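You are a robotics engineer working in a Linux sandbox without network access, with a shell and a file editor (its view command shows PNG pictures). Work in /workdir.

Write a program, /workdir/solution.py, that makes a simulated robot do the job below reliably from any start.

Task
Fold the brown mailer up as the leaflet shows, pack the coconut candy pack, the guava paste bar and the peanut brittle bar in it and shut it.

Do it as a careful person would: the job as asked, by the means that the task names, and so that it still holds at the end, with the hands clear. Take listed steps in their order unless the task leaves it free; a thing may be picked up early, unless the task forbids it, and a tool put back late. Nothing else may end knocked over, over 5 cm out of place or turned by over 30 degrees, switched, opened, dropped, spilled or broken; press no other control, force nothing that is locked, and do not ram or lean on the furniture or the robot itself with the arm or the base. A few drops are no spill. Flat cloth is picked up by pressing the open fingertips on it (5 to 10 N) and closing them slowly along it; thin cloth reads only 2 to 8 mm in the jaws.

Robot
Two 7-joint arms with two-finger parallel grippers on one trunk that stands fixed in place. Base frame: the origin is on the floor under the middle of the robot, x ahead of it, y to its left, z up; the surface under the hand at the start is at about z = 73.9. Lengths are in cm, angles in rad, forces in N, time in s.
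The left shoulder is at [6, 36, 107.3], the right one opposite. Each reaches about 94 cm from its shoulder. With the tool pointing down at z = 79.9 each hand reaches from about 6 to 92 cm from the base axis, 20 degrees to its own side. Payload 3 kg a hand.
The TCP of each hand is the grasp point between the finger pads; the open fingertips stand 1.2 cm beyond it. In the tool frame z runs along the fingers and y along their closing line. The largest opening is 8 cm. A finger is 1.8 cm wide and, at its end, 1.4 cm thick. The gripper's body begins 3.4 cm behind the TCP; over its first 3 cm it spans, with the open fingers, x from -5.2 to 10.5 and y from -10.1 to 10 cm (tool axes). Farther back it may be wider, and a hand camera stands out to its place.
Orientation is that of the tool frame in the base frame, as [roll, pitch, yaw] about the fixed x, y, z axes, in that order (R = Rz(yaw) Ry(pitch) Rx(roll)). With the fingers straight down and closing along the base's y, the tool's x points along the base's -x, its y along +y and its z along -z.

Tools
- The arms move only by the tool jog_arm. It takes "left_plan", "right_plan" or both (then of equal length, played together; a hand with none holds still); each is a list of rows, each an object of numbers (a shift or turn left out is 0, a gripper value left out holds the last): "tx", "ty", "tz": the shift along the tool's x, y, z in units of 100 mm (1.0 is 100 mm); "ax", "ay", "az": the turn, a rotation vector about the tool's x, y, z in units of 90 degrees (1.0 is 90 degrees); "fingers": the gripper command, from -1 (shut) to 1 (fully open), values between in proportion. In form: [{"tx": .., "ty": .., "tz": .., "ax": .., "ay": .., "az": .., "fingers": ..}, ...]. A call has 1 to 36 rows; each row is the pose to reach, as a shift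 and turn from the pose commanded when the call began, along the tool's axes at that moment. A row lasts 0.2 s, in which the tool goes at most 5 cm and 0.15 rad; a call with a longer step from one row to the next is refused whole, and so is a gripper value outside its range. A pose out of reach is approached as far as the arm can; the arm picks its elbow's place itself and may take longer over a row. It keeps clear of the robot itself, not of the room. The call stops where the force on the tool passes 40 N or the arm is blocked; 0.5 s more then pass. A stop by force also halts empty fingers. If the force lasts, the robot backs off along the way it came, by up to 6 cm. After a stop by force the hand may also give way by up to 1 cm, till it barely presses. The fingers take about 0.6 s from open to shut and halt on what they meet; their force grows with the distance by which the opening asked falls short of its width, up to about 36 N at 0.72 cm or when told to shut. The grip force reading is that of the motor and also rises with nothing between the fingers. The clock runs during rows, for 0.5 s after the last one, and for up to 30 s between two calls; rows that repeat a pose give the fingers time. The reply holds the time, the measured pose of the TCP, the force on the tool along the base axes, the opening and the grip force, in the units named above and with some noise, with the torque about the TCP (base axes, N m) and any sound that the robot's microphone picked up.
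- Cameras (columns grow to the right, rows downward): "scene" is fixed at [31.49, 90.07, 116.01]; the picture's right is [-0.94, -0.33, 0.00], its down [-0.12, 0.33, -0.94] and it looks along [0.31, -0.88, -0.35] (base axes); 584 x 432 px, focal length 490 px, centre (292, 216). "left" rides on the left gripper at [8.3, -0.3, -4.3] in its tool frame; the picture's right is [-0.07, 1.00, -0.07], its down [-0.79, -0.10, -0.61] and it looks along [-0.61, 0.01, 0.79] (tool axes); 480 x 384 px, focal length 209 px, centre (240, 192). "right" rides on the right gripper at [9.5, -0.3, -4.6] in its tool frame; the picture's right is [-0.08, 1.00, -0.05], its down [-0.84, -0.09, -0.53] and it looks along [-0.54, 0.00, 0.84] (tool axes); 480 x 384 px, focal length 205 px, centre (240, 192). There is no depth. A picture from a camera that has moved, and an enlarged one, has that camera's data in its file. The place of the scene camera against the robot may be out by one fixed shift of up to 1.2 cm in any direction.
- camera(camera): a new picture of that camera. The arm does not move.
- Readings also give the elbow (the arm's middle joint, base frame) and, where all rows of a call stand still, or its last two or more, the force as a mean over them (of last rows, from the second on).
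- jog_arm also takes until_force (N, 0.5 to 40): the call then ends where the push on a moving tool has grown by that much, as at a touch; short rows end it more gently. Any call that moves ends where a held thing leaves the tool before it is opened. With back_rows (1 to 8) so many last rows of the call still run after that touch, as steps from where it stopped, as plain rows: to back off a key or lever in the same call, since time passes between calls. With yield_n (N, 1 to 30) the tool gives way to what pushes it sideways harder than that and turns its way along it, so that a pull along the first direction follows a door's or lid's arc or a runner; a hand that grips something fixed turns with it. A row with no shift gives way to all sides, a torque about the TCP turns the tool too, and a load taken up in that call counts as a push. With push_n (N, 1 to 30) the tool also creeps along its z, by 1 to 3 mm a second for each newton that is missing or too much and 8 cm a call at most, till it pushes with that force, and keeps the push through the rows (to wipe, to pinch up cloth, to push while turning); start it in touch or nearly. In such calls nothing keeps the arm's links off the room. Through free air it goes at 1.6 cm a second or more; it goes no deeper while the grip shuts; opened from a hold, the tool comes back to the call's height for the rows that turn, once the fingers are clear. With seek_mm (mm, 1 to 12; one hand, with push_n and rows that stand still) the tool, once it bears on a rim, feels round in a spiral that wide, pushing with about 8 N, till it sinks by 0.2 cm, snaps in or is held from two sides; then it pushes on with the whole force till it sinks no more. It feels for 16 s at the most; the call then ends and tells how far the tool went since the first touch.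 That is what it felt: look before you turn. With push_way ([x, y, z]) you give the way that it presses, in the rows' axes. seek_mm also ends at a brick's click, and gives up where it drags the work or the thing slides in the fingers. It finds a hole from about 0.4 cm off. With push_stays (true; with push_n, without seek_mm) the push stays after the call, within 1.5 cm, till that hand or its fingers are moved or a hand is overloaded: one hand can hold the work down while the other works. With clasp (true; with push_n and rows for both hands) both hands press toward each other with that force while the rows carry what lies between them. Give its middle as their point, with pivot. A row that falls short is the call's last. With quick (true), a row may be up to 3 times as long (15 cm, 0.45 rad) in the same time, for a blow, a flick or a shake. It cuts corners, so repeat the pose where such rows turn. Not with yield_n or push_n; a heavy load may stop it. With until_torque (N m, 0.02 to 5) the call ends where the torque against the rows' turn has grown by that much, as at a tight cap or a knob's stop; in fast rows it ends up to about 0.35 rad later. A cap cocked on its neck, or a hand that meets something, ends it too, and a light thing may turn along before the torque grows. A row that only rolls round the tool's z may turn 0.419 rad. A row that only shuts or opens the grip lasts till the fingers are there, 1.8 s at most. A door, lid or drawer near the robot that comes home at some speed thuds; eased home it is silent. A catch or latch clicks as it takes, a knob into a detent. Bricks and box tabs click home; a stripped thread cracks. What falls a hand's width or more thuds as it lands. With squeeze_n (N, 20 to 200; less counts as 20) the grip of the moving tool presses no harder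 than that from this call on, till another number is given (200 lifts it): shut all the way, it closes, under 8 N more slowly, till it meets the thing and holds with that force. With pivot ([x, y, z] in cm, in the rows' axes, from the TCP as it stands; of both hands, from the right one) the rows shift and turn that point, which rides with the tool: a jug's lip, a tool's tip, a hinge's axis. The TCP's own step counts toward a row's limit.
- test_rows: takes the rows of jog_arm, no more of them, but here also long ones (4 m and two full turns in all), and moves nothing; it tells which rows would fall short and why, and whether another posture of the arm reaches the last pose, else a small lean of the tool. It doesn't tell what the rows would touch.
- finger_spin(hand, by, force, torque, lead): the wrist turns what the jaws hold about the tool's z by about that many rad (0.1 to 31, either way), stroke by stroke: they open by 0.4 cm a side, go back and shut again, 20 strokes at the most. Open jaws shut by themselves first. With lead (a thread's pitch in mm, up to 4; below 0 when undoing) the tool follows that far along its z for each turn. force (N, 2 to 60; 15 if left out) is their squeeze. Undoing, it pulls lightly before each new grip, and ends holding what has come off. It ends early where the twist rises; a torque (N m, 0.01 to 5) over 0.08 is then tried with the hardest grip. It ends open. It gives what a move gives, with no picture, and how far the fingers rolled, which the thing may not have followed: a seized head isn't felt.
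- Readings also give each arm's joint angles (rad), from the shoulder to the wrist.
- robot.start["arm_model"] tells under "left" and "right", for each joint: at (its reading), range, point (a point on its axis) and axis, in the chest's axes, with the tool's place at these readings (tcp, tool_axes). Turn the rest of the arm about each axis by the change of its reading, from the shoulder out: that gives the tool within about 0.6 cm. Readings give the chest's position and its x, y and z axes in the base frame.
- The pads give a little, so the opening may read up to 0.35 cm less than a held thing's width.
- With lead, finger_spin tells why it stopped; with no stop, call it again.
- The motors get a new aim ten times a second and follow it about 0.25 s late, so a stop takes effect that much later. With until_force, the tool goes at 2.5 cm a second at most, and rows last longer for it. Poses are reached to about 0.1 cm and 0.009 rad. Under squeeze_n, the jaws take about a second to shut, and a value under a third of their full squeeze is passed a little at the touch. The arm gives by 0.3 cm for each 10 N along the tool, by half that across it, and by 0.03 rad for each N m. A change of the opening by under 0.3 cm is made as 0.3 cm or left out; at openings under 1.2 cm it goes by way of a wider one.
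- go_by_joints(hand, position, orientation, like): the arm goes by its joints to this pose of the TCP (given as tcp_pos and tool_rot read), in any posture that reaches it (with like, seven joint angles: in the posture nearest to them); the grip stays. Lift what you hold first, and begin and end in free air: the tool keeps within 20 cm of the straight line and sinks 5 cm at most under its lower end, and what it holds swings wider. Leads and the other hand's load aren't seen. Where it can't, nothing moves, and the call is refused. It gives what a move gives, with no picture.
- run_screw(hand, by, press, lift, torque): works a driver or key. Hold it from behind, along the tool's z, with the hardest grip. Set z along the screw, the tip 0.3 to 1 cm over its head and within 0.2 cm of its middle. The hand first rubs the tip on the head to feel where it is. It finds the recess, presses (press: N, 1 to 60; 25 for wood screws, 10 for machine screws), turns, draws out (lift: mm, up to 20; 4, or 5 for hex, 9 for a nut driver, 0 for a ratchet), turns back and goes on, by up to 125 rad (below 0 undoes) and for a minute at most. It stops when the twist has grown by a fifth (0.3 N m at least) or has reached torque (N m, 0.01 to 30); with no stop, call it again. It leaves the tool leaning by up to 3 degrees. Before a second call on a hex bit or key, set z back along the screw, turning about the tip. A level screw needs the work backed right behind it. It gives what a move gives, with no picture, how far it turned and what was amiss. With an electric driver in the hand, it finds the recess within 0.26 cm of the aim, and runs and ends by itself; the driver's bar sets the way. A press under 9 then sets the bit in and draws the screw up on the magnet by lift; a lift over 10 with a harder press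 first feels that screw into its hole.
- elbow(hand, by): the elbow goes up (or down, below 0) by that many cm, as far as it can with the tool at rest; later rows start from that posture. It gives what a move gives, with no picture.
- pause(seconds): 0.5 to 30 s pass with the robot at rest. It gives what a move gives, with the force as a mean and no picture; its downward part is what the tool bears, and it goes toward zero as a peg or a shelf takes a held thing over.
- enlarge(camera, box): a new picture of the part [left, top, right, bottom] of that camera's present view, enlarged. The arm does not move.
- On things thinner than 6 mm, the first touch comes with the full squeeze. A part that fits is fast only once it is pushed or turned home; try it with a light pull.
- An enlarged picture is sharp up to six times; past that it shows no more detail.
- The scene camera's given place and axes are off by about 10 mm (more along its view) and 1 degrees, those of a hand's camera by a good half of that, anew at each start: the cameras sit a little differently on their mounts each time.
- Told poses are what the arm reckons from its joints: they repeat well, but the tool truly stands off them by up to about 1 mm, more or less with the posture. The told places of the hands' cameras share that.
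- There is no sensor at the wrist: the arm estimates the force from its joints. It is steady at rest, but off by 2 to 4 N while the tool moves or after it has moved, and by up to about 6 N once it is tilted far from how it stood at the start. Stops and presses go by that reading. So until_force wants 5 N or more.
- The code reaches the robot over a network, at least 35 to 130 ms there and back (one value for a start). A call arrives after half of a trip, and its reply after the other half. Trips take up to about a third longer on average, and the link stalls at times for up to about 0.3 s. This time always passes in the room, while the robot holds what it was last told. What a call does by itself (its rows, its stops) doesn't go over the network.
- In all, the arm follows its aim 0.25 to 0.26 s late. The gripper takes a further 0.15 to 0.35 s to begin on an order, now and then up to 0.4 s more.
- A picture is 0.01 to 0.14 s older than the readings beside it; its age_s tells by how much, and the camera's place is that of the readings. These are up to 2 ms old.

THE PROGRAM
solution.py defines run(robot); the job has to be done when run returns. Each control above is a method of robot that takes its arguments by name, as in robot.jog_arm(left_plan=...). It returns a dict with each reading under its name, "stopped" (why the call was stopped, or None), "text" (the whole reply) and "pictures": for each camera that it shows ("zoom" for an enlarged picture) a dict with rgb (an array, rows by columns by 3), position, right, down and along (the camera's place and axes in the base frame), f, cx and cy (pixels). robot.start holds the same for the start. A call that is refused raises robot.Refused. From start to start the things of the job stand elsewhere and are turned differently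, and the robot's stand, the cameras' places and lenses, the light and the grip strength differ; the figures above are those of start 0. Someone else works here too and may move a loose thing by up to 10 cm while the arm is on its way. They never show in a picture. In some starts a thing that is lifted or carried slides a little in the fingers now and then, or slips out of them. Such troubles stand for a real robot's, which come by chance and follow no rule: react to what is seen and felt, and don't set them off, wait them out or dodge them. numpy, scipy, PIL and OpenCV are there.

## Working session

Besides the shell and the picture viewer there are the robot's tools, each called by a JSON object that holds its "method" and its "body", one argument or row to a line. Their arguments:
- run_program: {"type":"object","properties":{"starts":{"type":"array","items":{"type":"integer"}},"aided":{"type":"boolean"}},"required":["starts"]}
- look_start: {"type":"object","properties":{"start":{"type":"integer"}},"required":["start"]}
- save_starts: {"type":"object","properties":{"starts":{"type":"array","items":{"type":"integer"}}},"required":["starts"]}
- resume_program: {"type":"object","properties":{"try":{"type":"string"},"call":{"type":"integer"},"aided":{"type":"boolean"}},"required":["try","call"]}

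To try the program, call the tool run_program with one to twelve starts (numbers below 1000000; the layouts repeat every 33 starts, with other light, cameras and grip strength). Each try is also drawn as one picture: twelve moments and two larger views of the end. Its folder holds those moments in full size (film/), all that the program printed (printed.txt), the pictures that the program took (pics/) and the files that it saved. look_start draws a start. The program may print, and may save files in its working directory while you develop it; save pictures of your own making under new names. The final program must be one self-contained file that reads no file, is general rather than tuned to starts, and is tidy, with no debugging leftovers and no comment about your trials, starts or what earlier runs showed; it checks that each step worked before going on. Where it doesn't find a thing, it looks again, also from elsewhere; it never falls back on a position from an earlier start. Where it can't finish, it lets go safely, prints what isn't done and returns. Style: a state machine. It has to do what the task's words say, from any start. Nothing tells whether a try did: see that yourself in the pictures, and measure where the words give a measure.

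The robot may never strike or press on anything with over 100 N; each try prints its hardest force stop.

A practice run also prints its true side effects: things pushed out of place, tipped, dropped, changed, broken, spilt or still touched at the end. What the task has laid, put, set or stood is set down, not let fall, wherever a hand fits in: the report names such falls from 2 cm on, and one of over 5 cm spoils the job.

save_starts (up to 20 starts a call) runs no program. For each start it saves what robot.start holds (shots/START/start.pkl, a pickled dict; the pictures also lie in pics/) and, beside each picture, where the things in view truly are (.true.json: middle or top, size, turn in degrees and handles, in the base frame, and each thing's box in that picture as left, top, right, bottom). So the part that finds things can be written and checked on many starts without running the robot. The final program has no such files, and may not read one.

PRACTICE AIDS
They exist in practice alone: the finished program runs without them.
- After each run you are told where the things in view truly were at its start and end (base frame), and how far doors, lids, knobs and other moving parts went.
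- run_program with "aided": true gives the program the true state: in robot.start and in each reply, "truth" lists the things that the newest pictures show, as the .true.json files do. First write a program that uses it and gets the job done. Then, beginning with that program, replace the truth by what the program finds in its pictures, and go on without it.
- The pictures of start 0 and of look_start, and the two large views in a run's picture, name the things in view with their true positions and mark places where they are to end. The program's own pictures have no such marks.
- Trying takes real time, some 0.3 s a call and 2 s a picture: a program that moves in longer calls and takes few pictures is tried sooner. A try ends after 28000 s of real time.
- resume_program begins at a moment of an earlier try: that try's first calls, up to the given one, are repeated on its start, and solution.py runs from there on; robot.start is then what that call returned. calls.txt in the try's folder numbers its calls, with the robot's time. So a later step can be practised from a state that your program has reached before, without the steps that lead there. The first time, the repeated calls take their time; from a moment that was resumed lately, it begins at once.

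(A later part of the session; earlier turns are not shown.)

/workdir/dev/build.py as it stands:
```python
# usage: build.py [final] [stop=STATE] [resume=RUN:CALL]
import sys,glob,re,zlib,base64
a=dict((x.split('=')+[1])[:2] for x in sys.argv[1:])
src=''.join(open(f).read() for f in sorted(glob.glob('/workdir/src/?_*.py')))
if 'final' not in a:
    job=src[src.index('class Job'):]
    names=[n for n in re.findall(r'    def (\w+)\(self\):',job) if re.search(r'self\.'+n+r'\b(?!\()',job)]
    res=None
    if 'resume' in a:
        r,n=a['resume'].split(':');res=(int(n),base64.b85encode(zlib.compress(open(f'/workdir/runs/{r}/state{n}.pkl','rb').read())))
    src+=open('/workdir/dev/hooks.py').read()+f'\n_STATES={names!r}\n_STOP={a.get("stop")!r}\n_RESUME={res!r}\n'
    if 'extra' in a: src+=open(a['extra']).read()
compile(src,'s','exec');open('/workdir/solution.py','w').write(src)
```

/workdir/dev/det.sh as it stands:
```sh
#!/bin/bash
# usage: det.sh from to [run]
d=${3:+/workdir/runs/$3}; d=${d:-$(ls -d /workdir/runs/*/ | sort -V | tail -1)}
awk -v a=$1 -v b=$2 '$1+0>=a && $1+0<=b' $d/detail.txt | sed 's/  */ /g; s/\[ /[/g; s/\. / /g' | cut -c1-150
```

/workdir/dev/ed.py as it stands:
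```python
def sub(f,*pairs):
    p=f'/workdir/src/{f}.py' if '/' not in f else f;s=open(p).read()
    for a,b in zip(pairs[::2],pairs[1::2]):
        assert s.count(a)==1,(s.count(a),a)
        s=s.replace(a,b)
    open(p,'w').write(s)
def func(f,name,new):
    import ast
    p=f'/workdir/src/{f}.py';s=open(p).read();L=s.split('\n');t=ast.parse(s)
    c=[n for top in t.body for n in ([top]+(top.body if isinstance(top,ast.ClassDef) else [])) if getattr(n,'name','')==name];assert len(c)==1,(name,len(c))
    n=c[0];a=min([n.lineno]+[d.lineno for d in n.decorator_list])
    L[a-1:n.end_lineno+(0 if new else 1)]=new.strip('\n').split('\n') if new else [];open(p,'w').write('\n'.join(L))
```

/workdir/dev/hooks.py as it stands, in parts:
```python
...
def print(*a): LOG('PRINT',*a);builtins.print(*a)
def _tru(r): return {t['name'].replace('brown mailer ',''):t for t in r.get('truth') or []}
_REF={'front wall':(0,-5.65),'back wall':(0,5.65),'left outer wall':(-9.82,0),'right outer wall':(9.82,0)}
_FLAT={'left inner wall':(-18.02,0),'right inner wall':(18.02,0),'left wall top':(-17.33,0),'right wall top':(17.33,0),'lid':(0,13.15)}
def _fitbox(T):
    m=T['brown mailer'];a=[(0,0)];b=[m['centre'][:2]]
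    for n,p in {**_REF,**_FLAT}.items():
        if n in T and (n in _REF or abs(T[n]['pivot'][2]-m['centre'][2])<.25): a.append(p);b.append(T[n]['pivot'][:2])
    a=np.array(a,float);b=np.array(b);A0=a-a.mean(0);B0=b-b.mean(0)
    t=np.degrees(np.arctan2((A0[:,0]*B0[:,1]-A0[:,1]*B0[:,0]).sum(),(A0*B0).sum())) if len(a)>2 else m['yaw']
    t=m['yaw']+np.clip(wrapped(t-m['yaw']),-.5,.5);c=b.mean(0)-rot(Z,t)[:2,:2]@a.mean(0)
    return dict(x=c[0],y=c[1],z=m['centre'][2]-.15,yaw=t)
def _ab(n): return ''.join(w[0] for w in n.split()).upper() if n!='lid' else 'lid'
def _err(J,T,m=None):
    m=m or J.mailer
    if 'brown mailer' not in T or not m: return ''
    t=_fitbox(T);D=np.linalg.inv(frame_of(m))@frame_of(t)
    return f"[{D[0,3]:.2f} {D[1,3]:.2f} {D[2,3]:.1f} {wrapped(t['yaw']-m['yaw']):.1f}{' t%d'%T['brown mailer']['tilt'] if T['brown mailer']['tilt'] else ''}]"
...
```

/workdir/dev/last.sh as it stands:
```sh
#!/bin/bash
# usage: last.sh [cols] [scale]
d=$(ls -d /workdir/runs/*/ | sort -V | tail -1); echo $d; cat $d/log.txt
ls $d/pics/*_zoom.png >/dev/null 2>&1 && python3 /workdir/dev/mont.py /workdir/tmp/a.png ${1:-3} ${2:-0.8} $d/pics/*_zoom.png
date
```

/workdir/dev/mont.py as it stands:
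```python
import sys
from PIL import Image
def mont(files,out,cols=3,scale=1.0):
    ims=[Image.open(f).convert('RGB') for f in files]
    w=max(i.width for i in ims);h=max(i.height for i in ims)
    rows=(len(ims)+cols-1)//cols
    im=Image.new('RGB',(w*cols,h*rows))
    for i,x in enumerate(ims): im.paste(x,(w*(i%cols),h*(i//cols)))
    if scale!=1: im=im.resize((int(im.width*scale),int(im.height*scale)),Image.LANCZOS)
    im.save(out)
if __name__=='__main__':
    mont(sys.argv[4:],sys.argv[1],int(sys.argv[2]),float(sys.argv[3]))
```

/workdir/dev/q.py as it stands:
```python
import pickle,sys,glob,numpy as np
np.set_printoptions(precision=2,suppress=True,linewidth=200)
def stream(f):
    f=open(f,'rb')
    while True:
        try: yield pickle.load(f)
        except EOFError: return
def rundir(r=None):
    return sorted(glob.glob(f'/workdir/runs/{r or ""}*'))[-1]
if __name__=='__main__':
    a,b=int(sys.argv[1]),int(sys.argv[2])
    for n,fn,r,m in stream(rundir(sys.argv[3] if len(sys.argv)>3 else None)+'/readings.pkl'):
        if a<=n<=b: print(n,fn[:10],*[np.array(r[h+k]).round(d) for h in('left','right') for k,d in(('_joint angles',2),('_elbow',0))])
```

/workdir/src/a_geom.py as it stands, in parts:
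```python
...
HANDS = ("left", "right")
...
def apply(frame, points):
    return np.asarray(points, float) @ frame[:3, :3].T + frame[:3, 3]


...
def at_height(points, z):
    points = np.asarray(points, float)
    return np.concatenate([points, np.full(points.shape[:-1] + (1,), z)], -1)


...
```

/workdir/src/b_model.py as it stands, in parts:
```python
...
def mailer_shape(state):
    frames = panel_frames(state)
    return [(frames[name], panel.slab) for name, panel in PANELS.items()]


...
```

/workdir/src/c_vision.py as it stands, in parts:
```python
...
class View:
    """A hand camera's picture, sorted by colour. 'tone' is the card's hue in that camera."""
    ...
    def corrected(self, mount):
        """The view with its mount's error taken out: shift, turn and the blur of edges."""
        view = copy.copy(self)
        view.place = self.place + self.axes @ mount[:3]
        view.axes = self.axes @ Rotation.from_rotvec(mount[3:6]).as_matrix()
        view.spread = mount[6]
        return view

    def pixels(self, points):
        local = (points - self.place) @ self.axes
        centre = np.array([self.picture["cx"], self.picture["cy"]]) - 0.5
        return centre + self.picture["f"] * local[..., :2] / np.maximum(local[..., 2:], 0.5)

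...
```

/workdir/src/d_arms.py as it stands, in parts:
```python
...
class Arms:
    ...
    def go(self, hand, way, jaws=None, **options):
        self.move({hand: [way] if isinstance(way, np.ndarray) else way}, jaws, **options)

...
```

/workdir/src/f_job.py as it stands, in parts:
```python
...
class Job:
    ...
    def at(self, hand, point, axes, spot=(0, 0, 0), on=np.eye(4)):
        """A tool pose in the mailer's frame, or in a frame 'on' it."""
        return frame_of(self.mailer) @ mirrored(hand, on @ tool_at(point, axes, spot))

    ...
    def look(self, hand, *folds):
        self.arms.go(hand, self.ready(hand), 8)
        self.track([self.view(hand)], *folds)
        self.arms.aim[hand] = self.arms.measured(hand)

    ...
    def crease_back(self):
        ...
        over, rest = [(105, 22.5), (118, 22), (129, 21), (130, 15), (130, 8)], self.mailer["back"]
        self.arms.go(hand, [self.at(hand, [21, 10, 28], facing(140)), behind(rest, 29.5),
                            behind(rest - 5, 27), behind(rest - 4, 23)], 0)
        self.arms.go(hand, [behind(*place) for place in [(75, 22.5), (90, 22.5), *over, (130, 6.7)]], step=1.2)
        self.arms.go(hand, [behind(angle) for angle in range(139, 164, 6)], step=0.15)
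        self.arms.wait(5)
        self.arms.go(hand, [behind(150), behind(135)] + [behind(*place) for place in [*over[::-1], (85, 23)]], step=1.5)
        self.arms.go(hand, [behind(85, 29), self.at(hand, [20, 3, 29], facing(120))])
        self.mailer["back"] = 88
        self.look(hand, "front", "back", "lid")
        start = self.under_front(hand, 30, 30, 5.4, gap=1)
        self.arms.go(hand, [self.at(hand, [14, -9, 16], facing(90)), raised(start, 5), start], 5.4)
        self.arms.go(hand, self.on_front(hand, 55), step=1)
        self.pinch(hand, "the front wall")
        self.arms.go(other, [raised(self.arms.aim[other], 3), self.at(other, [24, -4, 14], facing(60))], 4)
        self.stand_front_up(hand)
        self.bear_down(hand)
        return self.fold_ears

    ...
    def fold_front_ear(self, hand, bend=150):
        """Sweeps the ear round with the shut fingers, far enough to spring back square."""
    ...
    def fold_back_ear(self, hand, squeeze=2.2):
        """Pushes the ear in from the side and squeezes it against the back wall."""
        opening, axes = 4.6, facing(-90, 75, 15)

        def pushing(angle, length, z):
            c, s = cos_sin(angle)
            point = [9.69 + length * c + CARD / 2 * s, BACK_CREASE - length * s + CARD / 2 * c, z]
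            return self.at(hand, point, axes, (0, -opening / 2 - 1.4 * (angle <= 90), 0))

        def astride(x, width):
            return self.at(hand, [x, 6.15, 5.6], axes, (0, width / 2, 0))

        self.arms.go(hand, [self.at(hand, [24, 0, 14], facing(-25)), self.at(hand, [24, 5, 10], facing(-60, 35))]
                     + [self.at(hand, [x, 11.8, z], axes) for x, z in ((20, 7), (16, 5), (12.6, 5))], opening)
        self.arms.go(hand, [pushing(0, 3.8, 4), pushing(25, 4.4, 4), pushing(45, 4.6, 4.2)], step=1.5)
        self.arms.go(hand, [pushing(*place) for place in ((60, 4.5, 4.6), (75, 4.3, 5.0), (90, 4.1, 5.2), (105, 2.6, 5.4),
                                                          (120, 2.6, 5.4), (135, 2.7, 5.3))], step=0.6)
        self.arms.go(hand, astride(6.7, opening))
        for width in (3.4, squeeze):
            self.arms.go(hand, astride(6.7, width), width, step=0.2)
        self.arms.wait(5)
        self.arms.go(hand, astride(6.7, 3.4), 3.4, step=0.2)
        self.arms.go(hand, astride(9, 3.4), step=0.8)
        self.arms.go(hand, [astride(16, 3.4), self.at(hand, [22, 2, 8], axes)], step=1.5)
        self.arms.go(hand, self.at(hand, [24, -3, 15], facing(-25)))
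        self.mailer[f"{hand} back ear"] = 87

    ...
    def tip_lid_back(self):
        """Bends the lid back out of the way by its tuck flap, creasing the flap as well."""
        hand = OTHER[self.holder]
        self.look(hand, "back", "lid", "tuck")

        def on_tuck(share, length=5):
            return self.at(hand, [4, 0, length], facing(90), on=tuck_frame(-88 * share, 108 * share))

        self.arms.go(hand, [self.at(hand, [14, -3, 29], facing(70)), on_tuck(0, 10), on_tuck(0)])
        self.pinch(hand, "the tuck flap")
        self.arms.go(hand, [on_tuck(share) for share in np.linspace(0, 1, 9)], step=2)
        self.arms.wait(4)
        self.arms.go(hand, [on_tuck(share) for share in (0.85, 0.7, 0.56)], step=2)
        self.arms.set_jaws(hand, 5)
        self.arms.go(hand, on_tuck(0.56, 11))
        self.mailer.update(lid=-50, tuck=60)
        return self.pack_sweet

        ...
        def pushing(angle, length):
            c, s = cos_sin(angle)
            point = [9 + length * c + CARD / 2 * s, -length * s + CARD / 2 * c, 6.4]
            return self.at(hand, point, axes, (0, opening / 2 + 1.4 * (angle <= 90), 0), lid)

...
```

```bash
cd /workdir && bash dev/det.sh 107 138 | cut -c1-170; grep -n "def back_ear" -A32 dev/lib*.py | head -90
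```

```text
108 fold_front_ear lF[-1 -1 6] R[7.2 -3 5.1]F[-1 -1 0]w0.0 g15@4.9/4.9 q3:0.1,0.4 RFE=150 [-0.19 0.17 -0.1 0.5]
109 fold_front_ear lF[-1 -1 6] rF[-1 -1 0] g15@4.9/4.9 q3:0.1,0.4 [-0.19 0.14 -0.1 0.3]
110 fold_front_ear lF[0 0 6] R[12.5 -3.5 12 ]F[-2 -1 -2]w0.0 g20@3.9/4.5 q3:0.1,0.5 RFE=87 [-0.15 0.11 -0.1 -0.0]
111 fold_back_ear lF[-2 -3 5] R[12.6 11.9 5 ]F[-1 -2 1]w4.55 g33@4.9/4.9 q3:0.1,0.0 BW=97 RBE=-56 [-0.14 0.00 -0.1 -0.2]
112 fold_back_ear lF[-1 -2 6] R[13.1 6.1 5.1]F[-3 -2 1]w4.55 g31@4.9/4.9 q3:0.1,0.0 RBE=-36 [-0.15 0.04 -0.1 0.0]
113 fold_back_ear lF[-1 -2 5] R[8.1 6 6.1]F[2 -1 6]w4.55 g26@4.9/4.9 q3:0.1,0.1 BW=94 lid=-1 RBE=-38 [-0.14 0.05 -0.1 0.0]
114 fold_back_ear lF[-7 -4 7] R[7.3 4.6 5.7]F[8 7 23]w4.7 g25@4.9/4.9 q3:0.1,0.1 BW=92 FW=90 RBE=-45 [-0.33 -0.14 -0.1 -0.0]
115 fold_back_ear lF[-7 -4 7] R[7.2 5.1 5.8]F[8 5 21]w3.65 g25@4.9/4.9 q3:0.1,0.1 lid=1 RLW=-5 [-0.33 -0.16 -0.1 -0.0]
116 fold_back_ear lF[-7 -4 6] R[7.2 5.7 5.9]F[7 6 21]w2.52 g26@4.9/4.9 q3:0.1,0.1 BW=90 [-0.33 -0.17 -0.1 -0.0]
117 fold_back_ear lF[-7 -4 6] rF[7 5 21] g26@4.9/4.9 q3:0.1,0.1 [-0.33 -0.18 -0.1 -0.0]
118 fold_back_ear lF[-6 -4 6] R[7.1 5.2 5.8]F[7 10 21]w3.57 g25@4.9/4.9 q3:0.1,0.1 RBE=-47 RLW=-0 [-0.33 -0.16 -0.1 0.0]
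119 fold_back_ear lF[2 0 3] R[8.8 4.7 5.5]F[-7 1 13]w3.51 g27@4.9/4.9 q3:0.1,0.1 BW=86 RBE=-30 [0.09 -0.21 -0.1 -1.6]
120 fold_back_ear lF[1 0 2] R[22 2 8.]F[-3 -2 1]w3.42 g38@4.9/4.9 q3:0.1,-0.1 BW=94 RBE=-29 [-0.00 -0.04 -0.1 -0.9]
121 fold_back_ear lF[0 0 4] R[24.1 -2.9 15 ]F[-1 -1 -2]w3.42 g32@3.9/4.7 q3:0.1,0.4 [-0.07 0.00 -0.1 -0.8]
122 look lF[1 0 5] R[18 -2.9 21 ]F[-1 -1 -2]w8.0 g26@3.9/4.9 q3:0.1,0.1 [-0.08 0.02 -0.1 -0.7]
124 free lF[0 -1 4] R[7.5 -5.6 5.1]F[-1 -1 -1]w3.02 g17@4.9/4.9 q3:0.1,0.1 [0.05 -0.04 -0.1 0.5]
125 pinch lF[0 -1 5] R[7.6 -5.6 5.1]F[-1 -1 -1]w1.33 g17@4.9/4.9 q3:0.1,0.1 [0.05 -0.02 -0.1 0.7]
126 pinch lF[-1 0 3] R[7.5 -5.6 5.1]F[0 -2 -1]w0.29 g17@4.9/4.9 q3:0.1,0.1 [0.02 -0.01 -0.1 0.7]
127 free L[-7.2 -5.9 4.6]F[0 0 0]w3.04 rF[-1 -1 0] g17@4.9/4.9 q3:0.1,0.1 [0.11 0.21 -0.1 -0.5]
128 free L[-18 -6.9 15.1]F[1 0 -1]w3.04 rF[-1 -1 0] g28@4.7/2.9 q3:0.7,0.1 BW=93 FW=89 [0.14 0.20 -0.1 -0.6]
129 bear_down lF[1 0 -1] R[7.5 -5.6 5.1]F[0 -1 8]w0.29 g28@4.7/2.9 q3:0.7,0.1 [0.13 0.20 -0.1 -0.5]
130 look L[-18 -3 21.]F[0 -1 0]w8.0 rF[-1 -1 7] g29@4.9/2.9 q3:0.7,0.1 [0.13 0.20 -0.1 -0.4]
132 fold_front_ear L[-7.2 -2.9 5 ]F[-1 1 0]w0.0 rF[0 0 3] g17@4.9/4.9 q3:0.3,0.1 LFE=148 [0.17 0.11 -0.1 -0.0]
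133 fold_front_ear lF[-1 2 0] rF[0 -2 7] g17@4.9/4.9 q3:0.3,0.1 [0.11 0.04 -0.1 0.2]
134 fold_front_ear L[-12.4 -3.6 12 ]F[-1 0 -2]w0.0 rF[-1 -1 4] g23@4.9/4.8 q3:0.4,0.1 LFE=86 [0.11 0.09 -0.1 0.1]
135 fold_back_ear L[-12.8 11.9 5 ]F[-4 2 2]w4.55 rF[-1 -2 4] g35@4.9/4.9 q3:0.1,0.1 BW=97 LBE=-55 [0.16 -0.02 -0.1 0.4]
136 fold_back_ear L[-13.2 6.1 5.2]F[1 0 2]w4.58 rF[-1 -2 4] g33@4.9/4.9 q3:0.1,0.1 LBE=-36 [0.12 0.01 -0.1 0.0]
137 fold_back_ear L[-8.1 6 6 ]F[-4 1 7]w4.58 rF[2 -3 4] g28@4.9/4.9 q3:0.2,0.1 BW=94 LBE=-39 lid=-1 [0.14 0.01 -0.1 0.0]
138 fold_back_ear L[-7.5 5.1 5.6]F[2 1 2]w4.58 rF[0 -2 -2] g28@4.9/4.9 q3:0.2,0.1 BW=88 LBE=-43 [0.19 -0.02 -0.1 0.1]
```

```bash
cd /workdir && cat > dev/sh.py <<'E'
# helpers for looking at shots.pkl
import sys,glob,pickle;sys.path.insert(0,'/workdir/dev')
from q import stream,rundir
exec(''.join(open(f).read() for f in sorted(glob.glob('/workdir/src/?_*.py'))))
h=open('/workdir/dev/hooks.py').read();exec(h[h.index('def _tru'):h.index('def _err')])
from PIL import Image
NM={'front wall':'front','back wall':'back','lid':'lid','tuck flap':'tuck'}
for s in HANDS: NM.update({f'{s} front ear':f'{s} front ear',f'{s} back ear':f'{s} back ear',f'{s} lid wing':f'{s} wing',f'{s} outer wall':f'{s} wall',f'{s} wall top':f'{s} top',f'{s} inner wall':f'{s} inner'})
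def shots(run=None):
    out=[];ang={}
    for s in stream(rundir(run)+'/shots.pkl'):
        s['view']=View(s['picture'],s['hand'],s['tone']).corrected(s['mount'])
        ang.update({NM[n]:t['now'] for n,t in s['truth'].items() if n in NM})
        s['true']={**s['mailer'],**ang,**(_fitbox(s['truth']) if 'brown mailer' in s['truth'] else {}),'z':s['mailer']['z']};out.append(s)
    return out
def draw(s,*states,k=1.5):
    im=cv2.resize(s['picture']['rgb'],None,fx=k,fy=k,interpolation=cv2.INTER_CUBIC)
    for st,c in zip(states,[(255,255,0),(255,0,255),(0,255,255)]):
        for fr,slab in mailer_shape(st):
            cv2.polylines(im,[np.round(((s['view'].pixels(apply(fr,at_height(slab.corners,.15)))+.5)*k-.5)*8).astype(np.int32)],True,c,1,cv2.LINE_AA,3)
    cv2.putText(im,f"{s['n']} {s['hand']}",(5,20),0,.7,(255,255,255),2);return im
def sheet(ims,cols=2,f='/workdir/tmp/a.png'):
    ims=ims+[0*ims[0]]*(-len(ims)%cols);Image.fromarray(np.vstack([np.hstack(ims[i:i+cols]) for i in range(0,len(ims),cols)])).save(f)
if __name__=='__main__':
    ns=[int(x) for x in sys.argv[2:]];sheet([draw(s,s['true']) for s in shots(sys.argv[1]) if s['n'] in ns])
E
python3 dev/sh.py 083 95 107 123 131
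```

```text
(no output)
```

View /workdir/tmp/a.png

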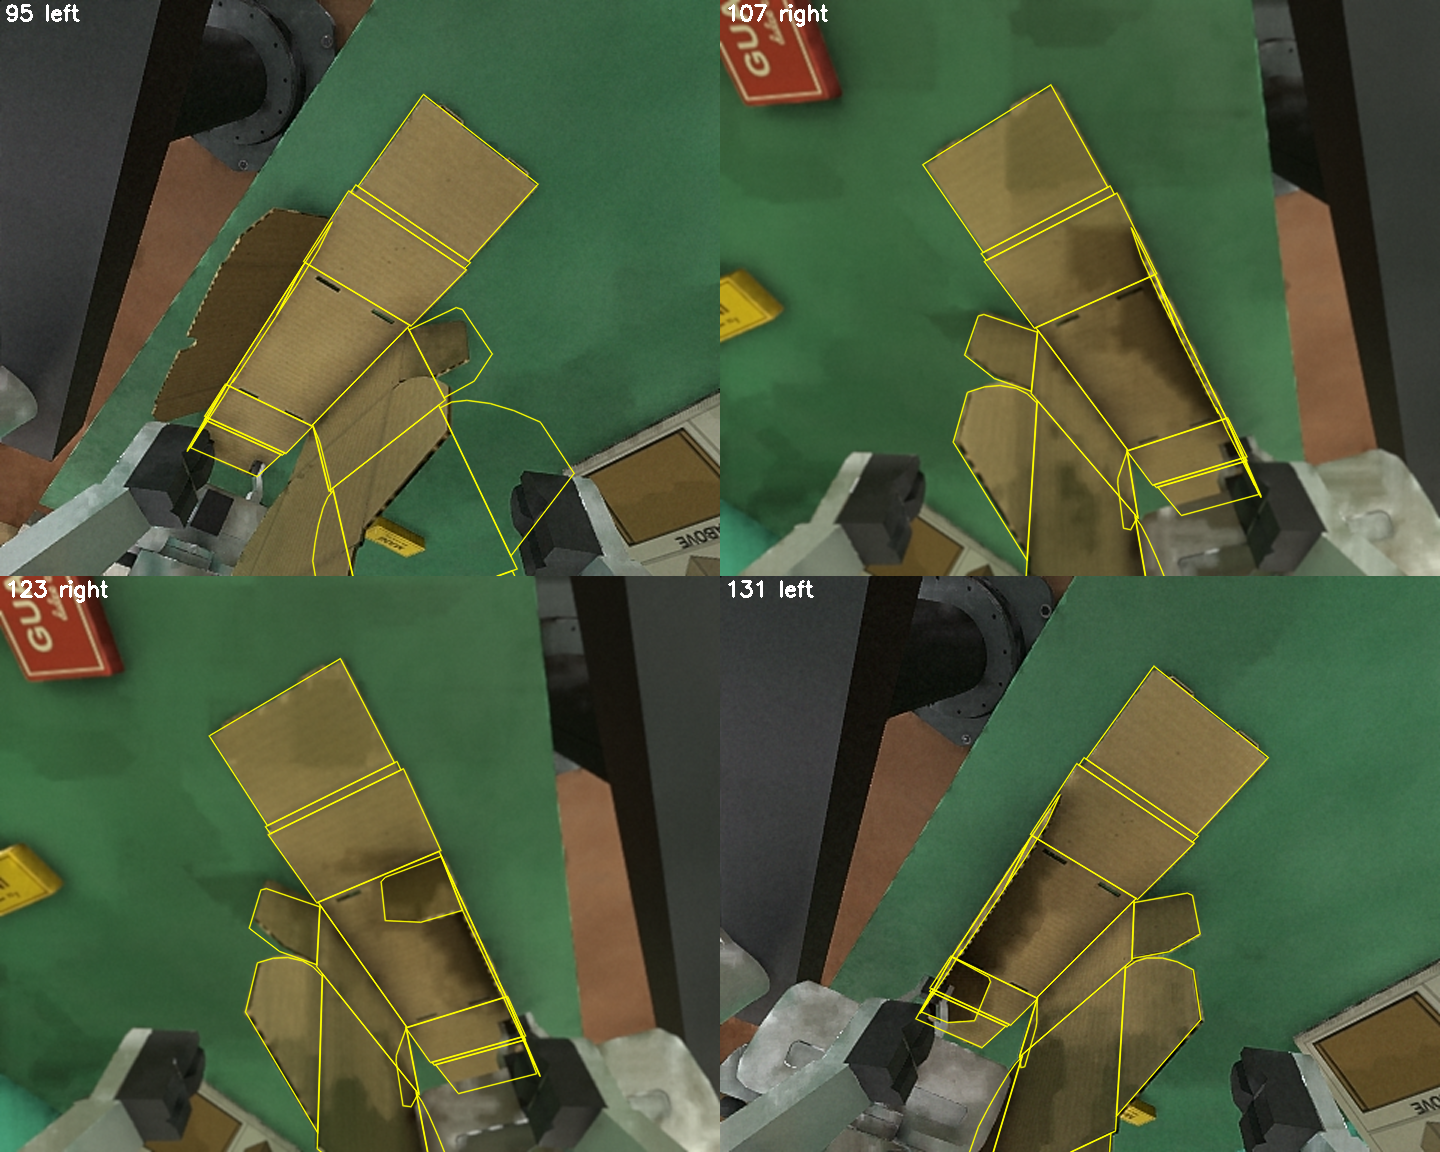

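```bash
cd /workdir && python3 - <<'E'
import sys;sys.path.insert(0,'dev')
from ed import *
sub('src/f_job.py',"""        self.mailer["back"] = 88
        self.look(hand, "front", "back", "lid")""","""        self.mailer.update({"back": 93, "left back ear": -37, "right back ear": -37})
        self.look(hand, "front", "back")""",
"""[self.at(hand, [x, 11.8, z], axes) for x, z in ((20, 7), (16, 5), (12.6, 5))], opening)
        self.arms.go(hand, [pushing(0, 3.8, 4), pushing(25, 4.4, 4), pushing(45, 4.6, 4.2)], step=1.5)""",
"""[self.at(hand, [20, 14, 7], axes), self.at(hand, [16, 14, 5], axes), pushing(-60, 5.3, 4)], opening)
        self.arms.go(hand, [pushing(*place) for place in ((-42, 4.3, 4), (-20, 4, 4), (0, 3.8, 4), (25, 4.4, 4),
                                                          (45, 4.6, 4.2))], step=1.2)""",
"""        self.look(hand, "front", "back", "lid")
        self.fold_front_ear(hand)""","""        self.look(hand, "back", f"{hand} back ear")
        self.fold_front_ear(hand)""")
sub('dev/build.py',"res=(int(n),base64.b85encode(zlib.compress(open(f'/workdir/runs/{r}/state{n}.pkl','rb').read())))",
"import pickle;d=pickle.load(open(f'/workdir/runs/{r}/state{n}.pkl','rb'));exec(open('/workdir/tmp/patch.py').read() if 'patch' in a else '');res=(int(n),base64.b85encode(zlib.compress(pickle.dumps(d))))")
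E
echo 'd["mailer"].update({"back":93,"left back ear":-37,"right back ear":-37})' > tmp/patch.py
python3 dev/build.py resume=083_start6:105 patch
```

```text
(no output)
```

{"method": "resume_program", "body": {
  "try": "083_start6",
  "call": 105,
  "aided": true
}}

```text
start 6: the program ran to its end; ended at 357 s after 73 calls; force stops 1, the hardest at 94 N; side effects: sweets box front is still touched; picture: runs/084_start6/film.png
truly, at the start (base frame, cm): brown mailer middle [41.4, -2.8, 74.3], turned -110.0 degrees; coconut candy pack middle [46.5, 42.3, 75.0]; brown mailer inside top [41.8, -3.0, 74.5], turned -110.0 degrees; guava paste bar middle [44.9, -30.5, 75.0], turned -99.0 degrees; peanut brittle bar middle [66.4, -28.1, 75.0], turned 175.0 degrees; brown mailer right lid wing middle [54.8, -20.0, 74.3], turned to 0.0 degrees (shut 90.0, open 0.0); brown mailer left wall top middle [47.5, 13.8, 74.3], turned to 0.0 degrees (shut 90.0, open 0.0); brown mailer left inner wall middle [48.9, 17.5, 74.3], turned to 0.0 degrees (shut 90.0, open 0.0); brown mailer right back ear middle [45.9, -17.3, 74.3], turned to 0.0 degrees (shut 90.0, open 0.0); brown mailer left outer wall middle [46.1, 9.9, 74.3], turned to -0.0 degrees (shut 90.0, open 0.0); brown mailer left back ear middle [54.2, 5.2, 74.3], turned to 0.0 degrees (shut 90.0, open 0.0); brown mailer right inner wall middle [33.9, -23.2, 74.3], turned to 0.0 degrees (shut 90.0, open 0.0); brown mailer right wall top middle [35.3, -19.4, 74.3], turned to 0.0 degrees (shut 90.0, open 0.0); brown mailer left front ear middle [36.9, 11.7, 74.3], turned to -0.0 degrees (shut 90.0, open 0.0); brown mailer left lid wing middle [62.8, 1.5, 74.3], turned to 0.0 degrees (shut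 90.0, open 0.0); brown mailer right outer wall middle [36.7, -15.6, 74.3], turned to -0.0 degrees (shut 90.0, open 0.0)
truly, at the end (base frame, cm): brown mailer middle [38.1, -3.8, 74.3], turned -91.0 degrees; brown mailer inside top [38.5, -3.8, 74.5], turned -91.0 degrees; guava paste bar middle [45.0, -41.0, 75.0], turned -114.0 degrees; peanut brittle bar middle [66.4, -28.1, 75.0], turned 175.0 degrees; brown mailer right front ear middle [34.8, -13.4, 77.9], turned to 87.1 degrees (shut 90.0, open 0.0); brown mailer left wall top middle [38.2, 5.7, 81.8], turned to 93.6 degrees (shut 90.0, open 0.0); brown mailer left inner wall middle [38.1, 5.3, 78.1], turned to 85.9 degrees (shut 90.0, open 0.0); brown mailer left outer wall middle [38.2, 6.0, 78.1], turned to 89.7 degrees (shut 90.0, open 0.0); brown mailer front wall middle [32.4, -3.8, 78.0], turned to 89.8 degrees (shut 90.0, open 0.0); brown mailer right back ear middle [41.2, -13.4, 78.0], turned to 88.8 degrees (shut 90.0, open 0.0); brown mailer right outer wall middle [37.9, -17.4, 74.3], turned to 0.2 degrees (shut 90.0, open 0.0); brown mailer left back ear middle [41.4, 5.7, 78.0], turned to 89.5 degrees (shut 90.0, open 0.0); brown mailer left lid wing middle [44.2, 7.6, 87.3], turned to 1.4 degrees (shut 90.0, open 0.0); brown mailer right wall top middle [37.9, -21.5, 74.3], turned to 1.0 degrees (shut 90.0, open 0.0); brown mailer right lid wing middle [44.0, -15.4, 87.2], turned to 0.3 degrees (shut 90.0, open 0.0); brown mailer back wall middle [43.8, -3.9, 78.1], turned to 88.2 degrees (shut 90.0, open 0.0)
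truly, parts that move: brown mailer right lid wing turns from 90 (shut) to 0 (open) degrees: 0 at the start, 0 to 0.4 on the way, 0.3 at the end; brown mailer left wall top turns from 90 (shut) to 0 (open) degrees: 0 at the start, 0 to 93.6 on the way, 93.6 at the end; brown mailer left inner wall turns from 90 (shut) to 0 (open) degrees: 0 at the start, 0 to 120.4 on the way, 85.9 at the end; brown mailer right back ear turns from 90 (shut) to 0 (open) degrees: 0 at the start, -71.7 to 152 on the way, 88.8 at the end; brown mailer left outer wall turns from 90 (shut) to 0 (open) degrees: -0 at the start, -0.1 to 90.4 on the way, 89.7 at the end; brown mailer left back ear turns from 90 (shut) to 0 (open) degrees: 0 at the start, -71.7 to 155 on the way, 89.5 at the end; brown mailer right inner wall turns from 90 (shut) to 0 (open) degrees: 0 at the start, 0 to 0.2 on the way, 0.1 at the end; brown mailer right wall top turns from 90 (shut) to 0 (open) degrees: 0 at the start, -0.2 to 1.2 on the way, 1 at the end
```

```bash
cd /workdir && sed -i 's|cat $d/log.txt|grep -v "^  File\\\|^    \\\|^<run_path>.Trouble\\\|^$" $d/log.txt \| cut -c1-260|' dev/last.sh && bash dev/last.sh
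```

```text
/workdir/runs/084_start6/
fold_ears #105 t0   
   fit#107r 167 0.74 [-0.05 0.11 -0.1 -0.1] -> [-0.05 0.10 -0.1 0.2] back=92 rbe=-36 | BW=92 FW=89 LBE=-38 off0.05,0.004
fold_ears #121 t240 BW=90 [-0.03 0.09 -0.1 0.1] {'gap': (14.9, 109)}
   fit#123r 158 0.70 [-0.03 0.10 -0.1 0.2] -> [0.00 0.12 -0.1 0.2] back=89 lid=2 tuck=0 | RFE=87 
   fit#131l 164 0.77 [0.02 0.06 -0.1 -0.0] -> [-0.11 0.02 -0.1 0.4] back=88 lbe=-36 | RBE=89 
fold_wall #145 t297 LLW=1 [-0.19 0.10 -0.1 0.1] 
   fit#147l 151 0.77 [-0.19 0.11 -0.1 -0.0] -> [-0.10 -0.03 -0.1 -0.2] front=87 back=89 lid=1 | LFE=88 off0.06,0.011
   ! 173 seat_wall {'heard': 'click, click'}
fold_wall #175 t352 LFE=90 LIW=91 LOW=90 LWT=88 [-0.05 -0.14 -0.1 0.2] {'raise_wall': 15, 'seat_wall': 26}
   fit#177l 142 0.78 [-0.05 -0.16 -0.1 0.2] -> [-0.08 -0.10 -0.1 -0.2] back=89 lid=-0 tuck=-1 | BW=88 off0.05,0.009
   ! 178 free {'stopped': 'stopped in row 8 (left hand): the force on the tool passed its limit at 94 N (the readings are from after the stop); the commanded pose is now the measured one'}
   TROUBLE 178 fold_wall>next_hand>free>go stopped in row 8 (left hand): the force on the tool passed its limit at 94 N (the readings are from after the stop); the commanded pose is now the measured one LIW=86 LWT=94
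work [ 38  -4 -90] [ 34.95  -3.5  -90.  ] left
END #178 t357 real388  
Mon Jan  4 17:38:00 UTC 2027
```

```bash
cd /workdir && ls dev; grep -n "def \(hand\|hold\|take\|swap\|grab\)" -A12 dev/lib*.py | cut -c1-220 | head -70; bash dev/det.sh 147 178 | cut -c1-160
```

```text
blankposes.pkl
build.py
col.py
det.sh
dry.py
e1.py
e10.py
e11.py
e12.py
e13.py
e14.py
e15.py
e16.py
e17.py
e18.py
e19.py
e2.py
e20.py
e21.py
e22.py
e23.py
e24.py
e25.py
e26.py
e27.py
e28.py
e3.py
e30.py
e31.py
e4.py
e5.py
e6.py
e7.py
e8.py
e9.py
ed.py
geo.py
handview.py
hooks.py
kin.py
last.sh
lay.py
layouts.pkl
lib0.py
lib1.py
lib2.py
lib2_last.py
mk.sh
mont.py
q.py
rect.py
sh.py
t1.py
tail.py
topview.py
tru.py
tv1.py
tv2.py
dev/lib2.py:120:def hold_side(A,h):
dev/lib2.py-121-    RH=rot(Y_,15)@yaw(90);e=(.86,0,1.2);P=[22,0]
dev/lib2.py-122-    A.go(h,[A.H(h,[*P,12],RH,e),A.H(h,[*P,2],RH,e)],6)
dev/lib2.py-123-    A.go(h,[A.H(h,[*P,.9],RH,e),A.H(h,[*P,-.3],RH,e)],step=.2);A.rep('press',[h])
dev/lib2.py-124-def overback(A,h,amax=160):
dev/lib2.py-125-    def W(a,r=6.6,off=0):
dev/lib2.py-126-        t=np.radians(a);n=.15+off
dev/lib2.py-127-        return A.H(h,[2,5.65+r*np.cos(t)+n*np.sin(t),.15+r*np.sin(t)-n*np.cos(t)],yaw(180),(-.86,0,1.2))
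dev/lib2.py-128-    A.go(h,[A.H(h,[24,22,22],yaw(150)),W(55,26),W(62,23)],0)
dev/lib2.py-129-    A.go(h,[W(a,r) for a,r in ((80,22),(95,20),(110,16),(122,11),(128,8),(131,6.6))],step=1.5);A.rep('131',[h])
dev/lib2.py-130-    for a in range(138,amax+1,6): A.go(h,W(a),step=.2);A.rep(str(a),[h])
dev/lib2.py-131-    for i in range(3): A.wait(3);A.rep('w',[h])
dev/lib2.py-132-    A.go(h,[W(a) for a in (150,135)]+[W(a,r) for a,r in ((128,8),(122,11),(110,16),(95,20),(80,22))],step=1.5);A.up(h,6);A.rep('rest',[])
--
dev/lib2.py:226:def handover(A,h):
dev/lib2.py-227-    o=OTHER[h];P=lambda z:A.H(h,[7.6,-5.65,z],yaw(90))
dev/lib2.py-228-    A.go(h,[A.H(h,[18,-8,15],yaw(45)),P(12),P(5)],4);A.go(h,[A.cmd[h]]*5,(4,1.3));A.go(h,[A.cmd[h]],0);A.rep('pinch '+tq(A,h))
dev/lib2.py-229-    A.go(o,[A.cmd[o]],4);A.go(o,[shifted(A.cmd[o],[0,0,6]),A.H(o,[20,-8,15],yaw(45))]);A.go(h,shifted(A.cmd[h],[0,0,-.2]),step=.1);A.rep('held',[h])
dev/lib2.py-230-def side(A,h,rigid=False):
dev/lib2.py-231-    o=OTHER[h];T0=A.cmd[o]
dev/lib2.py-232-    S=lambda x,z,t,w=0:A.H(h,[x,-1,z],rot(Y_,t)@yaw(0),(0,w/2+1.33,1.2))
dev/lib2.py-233-    U=lambda x,z:A.H(h,[x,-3.6,z],rot(Y_,45)@yaw(-90),(.86,0,1.2))
dev/lib2.py-234-    K=lambda a:about(A,shifted(T0,[0,0,.2]),[0,5.8,0],X_,-a)
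dev/lib2.py-235-    A.go(h,[U(27,9),U(27,2.7)],0)
dev/lib2.py-236-    A.go(o,[K(a) for a in (5,12,19,26)],step=1);A.rep('lifted',[])
dev/lib2.py-237-    A.go(h,[U(23.5,2.7)],step=1)
dev/lib2.py-238-    A.move(**{o:[K(a) for a in (19,12,5,2)],h:[U(23.3,3.2),U(23.1,3.7),U(22.9,4.2),U(22.8,4.5)]},step=1);A.go(o,T0,step=.15);A.rep('down',[o])
--
dev/lib2.py:311:def handover(A,h):
dev/lib2.py-312-    o=OTHER[h];R=rot(Y_,15)@yaw(90);P=lambda h,d:A.H(h,[7.6,-5.65,5.1],R,(0,0,1.2+d))
dev/lib2.py-313-    A.go(h,[A.H(h,[18,-8,15],yaw(60)),P(h,5),P(h,0)],3);A.go(h,[A.cmd[h]]*3,(3,1.3));A.go(h,[A.cmd[h]],0);A.rep('pinch '+tq(A,h))
dev/lib2.py-314-    A.go(o,[A.cmd[o]],3);A.go(o,[P(o,5),A.H(o,[20,-8,15],yaw(60))]);A.go(h,shifted(A.cmd[h],[0,0,-.2]),step=.1);A.rep('held',[h])
dev/lib2.py-315-def palm(A,h):
dev/lib2.py-316-    G=lambda z:A.H(h,[9.5,-1,z],yaw(0))
dev/lib2.py-317-    A.go(h,[A.H(h,[14,-4,14],yaw(60)),G(10),G(3.8)],3)
dev/lib2.py-318-    for z in (2.8,2.6,2.4,2.2): A.go(h,G(z),step=.15);A.rep(f'palm{z}',[h])
dev/lib2.py-319-    A.up(h,7);A.rep('off',[]);wt(A,h)
dev/lib2.py-320-def wing(A,h,lam=-50,wc=1.3,hold=5):
dev/lib2.py-321-    W=5;F=LID(lam)
dev/lib2.py-322-    P=lambda a,r=4.6:HF(A,h,F@pose([8.7,0,0],rot(Z_,-a)),[r,0,6.2],rot(Y_,55)@yaw(-90))
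dev/lib2.py-323-    def S(x,y,s=6.6,ly=0,roll=0):
--
dev/lib2_last.py:109:def hold_side(A,h):
dev/lib2_last.py-110-    RH=rot(Y_,15)@yaw(90);e=(.86,0,1.2);P=[22,0]
dev/lib2_last.py-111-    A.go(h,[A.H(h,[*P,12],RH,e),A.H(h,[*P,2],RH,e)],6)
dev/lib2_last.py-112-    A.go(h,[A.H(h,[*P,.9],RH,e),A.H(h,[*P,-.3],RH,e)],step=.2);A.rep('press',[h])
dev/lib2_last.py-113-
dev/lib2_last.py-114-def overfront(A,h,amax=160):
dev/lib2_last.py-115-    def W(a,r=6.6,off=0):
dev/lib2_last.py-116-        t=np.radians(a);n=.15+off
dev/lib2_last.py-117-        return A.H(h,[3,-5.65-r*np.cos(t)-n*np.sin(t),.15+r*np.sin(t)-n*np.cos(t)],rot(X_,np.interp(a,[40,110],[35,0]))@yaw(0),(-.86,0,1.2))
dev/lib2_last.py-118-    A.go(h,[A.H(h,[20,0,28],yaw(90)),shifted(W(20,8.5),[0,0,12]),W(20,8.5),W(30,6.8)],0)
dev/lib2_last.py-119-    A.go(h,[W(a) for a in range(45,136,15)]);A.rep('135',[h])
dev/lib2_last.py-120-    for a in range(141,amax+1,6): A.go(h,W(a),step=.2);A.rep(str(a),[h])
dev/lib2_last.py-121-    for i in range(3): A.wait(3);A.rep('w',[h])
--
dev/lib2_last.py:221:def handover(A,h):
dev/lib2_last.py-222-    o=OTHER[h];R=rot(Y_,15)@yaw(90);P=lambda h,d:A.H(h,[7.6,-5.65,5.1],R,(0,0,1.2+d))
dev/lib2_last.py-223-    A.go(h,[A.H(h,[18,-8,15],yaw(60)),P(h,5),P(h,0)],3);A.go(h,[A.cmd[h]]*3,(3,1.3));A.go(h,[A.cmd[h]],0);A.rep('pinch '+tq(A,h))
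dev/lib2_last.py-224-    A.go(o,[A.cmd[o]],3);A.go(o,[P(o,5),A.H(o,[20,-8,15],yaw(60))]);A.go(h,shifted(A.cmd[h],[0,0,-.2]),step=.1);A.rep('held',[h])
dev/lib2_last.py-225-
dev/lib2_last.py-226-def palm(A,h):
dev/lib2_last.py-227-    G=lambda z:A.H(h,[9.5,-1,z],yaw(0))
dev/lib2_last.py-228-    A.go(h,[A.H(h,[14,-4,14],yaw(60)),G(10),G(3.8)],3)
dev/lib2_last.py-229-    for z in (2.8,2.6,2.4,2.2): A.go(h,G(z),step=.15);A.rep(f'palm{z}',[h])
dev/lib2_last.py-230-    A.up(h,7);A.rep('off',[]);wt(A,h)
dev/lib2_last.py-231-
dev/lib2_last.py-232-def wing(A,h,lam=-50,wc=1.3,hold=5):
dev/lib2_last.py-233-    W=5;F=LID(lam)
148 raise_wall L[-27.5 -3.7 2 ]F[0 0 2]w0.0 rF[-1 -3 7] g43@4.9/4.9 q3:-0.0,0.0 [-0.05 -0.05 -0.1 -0.2]
149 raise_wall lF[-1 0 1] R[7.6 -2.5 9.7]F[-2 -3 -2]w0.29 g44@4.9/4.9 q3:-0.0,-0.2 BW=84 [-0.06 0.44 2.5 0.1 t26]
150 raise_wall L[-24.5 -3.6 2.1]F[-15 0 0]w0.0 rF[9 -2 -1] g42@4.9/4.9 q3:0.0,-0.2 LOW=3 [0.44 0.49 2.5 0.1 t25]
151 raise_wall L[-23.4 -3.6 3.8]F[-1 -1 -2]w0.0 R[7.6 -5.6 5.6]F[-1 -1 -1]w0.29 g39@4.9/4.9 q3:0.0,0.0 BW=82 LIW=8 LOW=14 LWT=8 [-0.01 0.06 0.2 -0.2 t
152 raise_wall lF[-1 -1 -2] R[7.6 -5.8 5.1]F[1 -2 5]w0.29 g39@4.9/4.9 q3:0.0,0.1 [-0.01 -0.01 0.0 -0.4]
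153 raise_wall L[-19.3 -3.6 9.2]F[-2 -1 -1]w0.0 rF[0 0 5] g35@4.9/4.9 q3:0.1,0.1 LBE=90 LOW=42 [-0.02 -0.04 -0.1 -0.2]
154 raise_wall L[-6.5 -0.9 8.7]F[-1 -1 2]w0.0 rF[0 0 3] g18@4.9/4.9 q3:0.3,0.1 LFE=90 LIW=11 LOW=90 LWT=67 [0.10 -0.03 -0.1 -0.2]
155 roll_wall L[-6.6 -1 8.6]F[-1 0 1]w2.0 rF[0 0 5] g18@4.9/4.9 q3:0.2,0.1 LWT=71 [0.08 -0.03 -0.1 -0.2]
156 roll_wall L[-7.5 -0.9 8.6]F[-1 0 0]w4.0 rF[2 -1 5] g18@4.9/4.9 q3:0.2,0.1 [0.05 -0.08 -0.1 0.1]
157 roll_wall L[-8.4 -0.9 8.7]F[0 -1 1]w5.6 rF[1 -1 4] g19@4.9/4.9 q3:0.2,0.1 LIW=10 LOW=88 LWT=75 [-0.00 -0.08 -0.1 0.0]
158 roll_wall L[-7.4 -1 3.9]F[0 -1 3]w5.6 rF[1 -2 6] g18@4.8/4.9 q3:0.2,0.1 LIW=45 LWT=86 [0.01 -0.08 -0.1 -0.0]
159 roll_wall L[-8.1 -1 3.7]F[-3 0 0]w3.86 rF[2 -2 6] g18@4.8/4.9 q3:0.1,0.1 BW=83 LBE=94 LIW=58 LOW=90 [0.03 -0.12 -0.1 0.1]
160 roll_wall L[-8.6 -1 3.7]F[0 0 -1]w2.84 rF[2 -2 6] g19@4.8/4.9 q3:0.1,0.1 LIW=68 LWT=88 [0.05 -0.12 -0.1 0.1]
161 roll_wall L[-9 -1 3.7]F[-1 0 0]w2.03 rF[1 -2 4] g19@4.8/4.9 q3:0.1,0.1 LBE=90 LIW=80 LWT=85 [0.03 -0.12 -0.1 0.1]
162 roll_wall L[-9.1 -0.9 3.8]F[-6 1 3]w1.62 rF[3 -1 5] g19@4.8/4.9 q3:0.1,0.1 LFE=93 LIW=97 LWT=74 [0.11 -0.08 -0.1 -0.0]
163 roll_wall L[-9.3 -0.9 3.8]F[-11 1 4]w0.93 rF[10 -3 4] g20@4.8/4.9 q3:0.1,0.1 LFE=90 LIW=111 LWT=69 [0.27 -0.07 -0.1 0.1]
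164 roll_wall L[-9.5 -1 3.8]F[1 -2 -1]w0.93 rF[1 -1 0] g20@4.9/4.9 q3:0.2,0.1 LIW=116 LWT=64 [-0.03 -0.14 -0.1 0.3]
165 roll_wall L[-9.5 -1 3.8]F[2 -2 -2]w1.04 rF[-1 -1 4] g21@4.9/4.9 q3:0.3,0.1 LIW=120 LWT=60 [-0.15 -0.08 -0.1 0.1]
166 roll_wall L[-9.5 -1 3.9]F[0 0 -4]w1.16 rF[-1 -2 3] g21@4.9/4.9 q3:0.5,0.1 [-0.15 -0.06 -0.1 0.3]
167 roll_wall L[-9.4 -0.9 3.8]F[-3 0 -2]w1.01 rF[1 -2 4] g21@4.9/4.9 q3:0.3,0.1 LIW=112 LWT=68 [-0.01 -0.08 -0.1 0.1]
168 roll_wall L[-9.5 -0.9 3.8]F[-3 0 0]w0.93 rF[1 -2 1] g20@4.8/4.9 q3:0.2,0.1 LIW=106 LWT=74 [-0.03 -0.08 -0.1 0.1]
169 roll_wall L[-9.5 -0.9 3.8]F[-5 0 -1]w0.93 rF[5 -4 5] g19@4.8/4.9 q3:0.1,0.1 LIW=103 LWT=77 [0.05 -0.08 -0.1 0.1]
170 roll_wall L[-9.5 -0.9 3.8]F[-4 0 0]w0.93 rF[2 -3 3] g20@4.8/4.9 q3:0.2,0.1 LIW=106 LWT=74 [-0.03 -0.12 -0.1 0.1]
171 roll_wall L[-9.4 -1 3.8]F[-2 0 0]w3.02 rF[1 -3 2] g20@4.8/4.9 q3:0.2,0.1 [-0.05 -0.08 -0.1 0.1]
172 seat_wall L[-9.4 -1 3.8]F[-2 0 0]w3.02 rF[0 -4 2] g20@4.8/4.9 q3:0.2,0.1 [-0.07 -0.08 -0.1 0.1]
173 seat_wall L[-9.3 -0.9 3.1]F[-5 -8 24]w3.02 rF[0 -1 1] g20@4.8/4.9 q3:0.1,0.1 BW=88 LIW=91 LWT=89 [-0.07 -0.08 -0.1 0.1]
174 seat_wall lF[-4 -8 24] rF[-2 -2 2] g20@4.8/4.9 q3:0.1,0.1 [-0.07 -0.08 -0.1 0.1]
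175 seat_wall L[-13 -4 15.]F[-1 0 -1]w3.02 rF[-1 -3 4] g24@4.7/2.9 q3:0.2,0.1 [-0.05 -0.14 -0.1 0.2]
176 look L[-18 -3 21.]F[0 -1 -1]w8.0 rF[0 -3 5] g29@4.9/2.9 q3:0.0,0.1 [-0.05 -0.16 -0.1 0.2]
178 free L[-8.3 -5.6 7.8]F[0 -1 0]w3.02 rF[0 -3 0] g20@4.9/4.9 q3:0.6,0.1 LIW=86 LWT=94 [0.02 -0.05 -0.1 -0.3]
```

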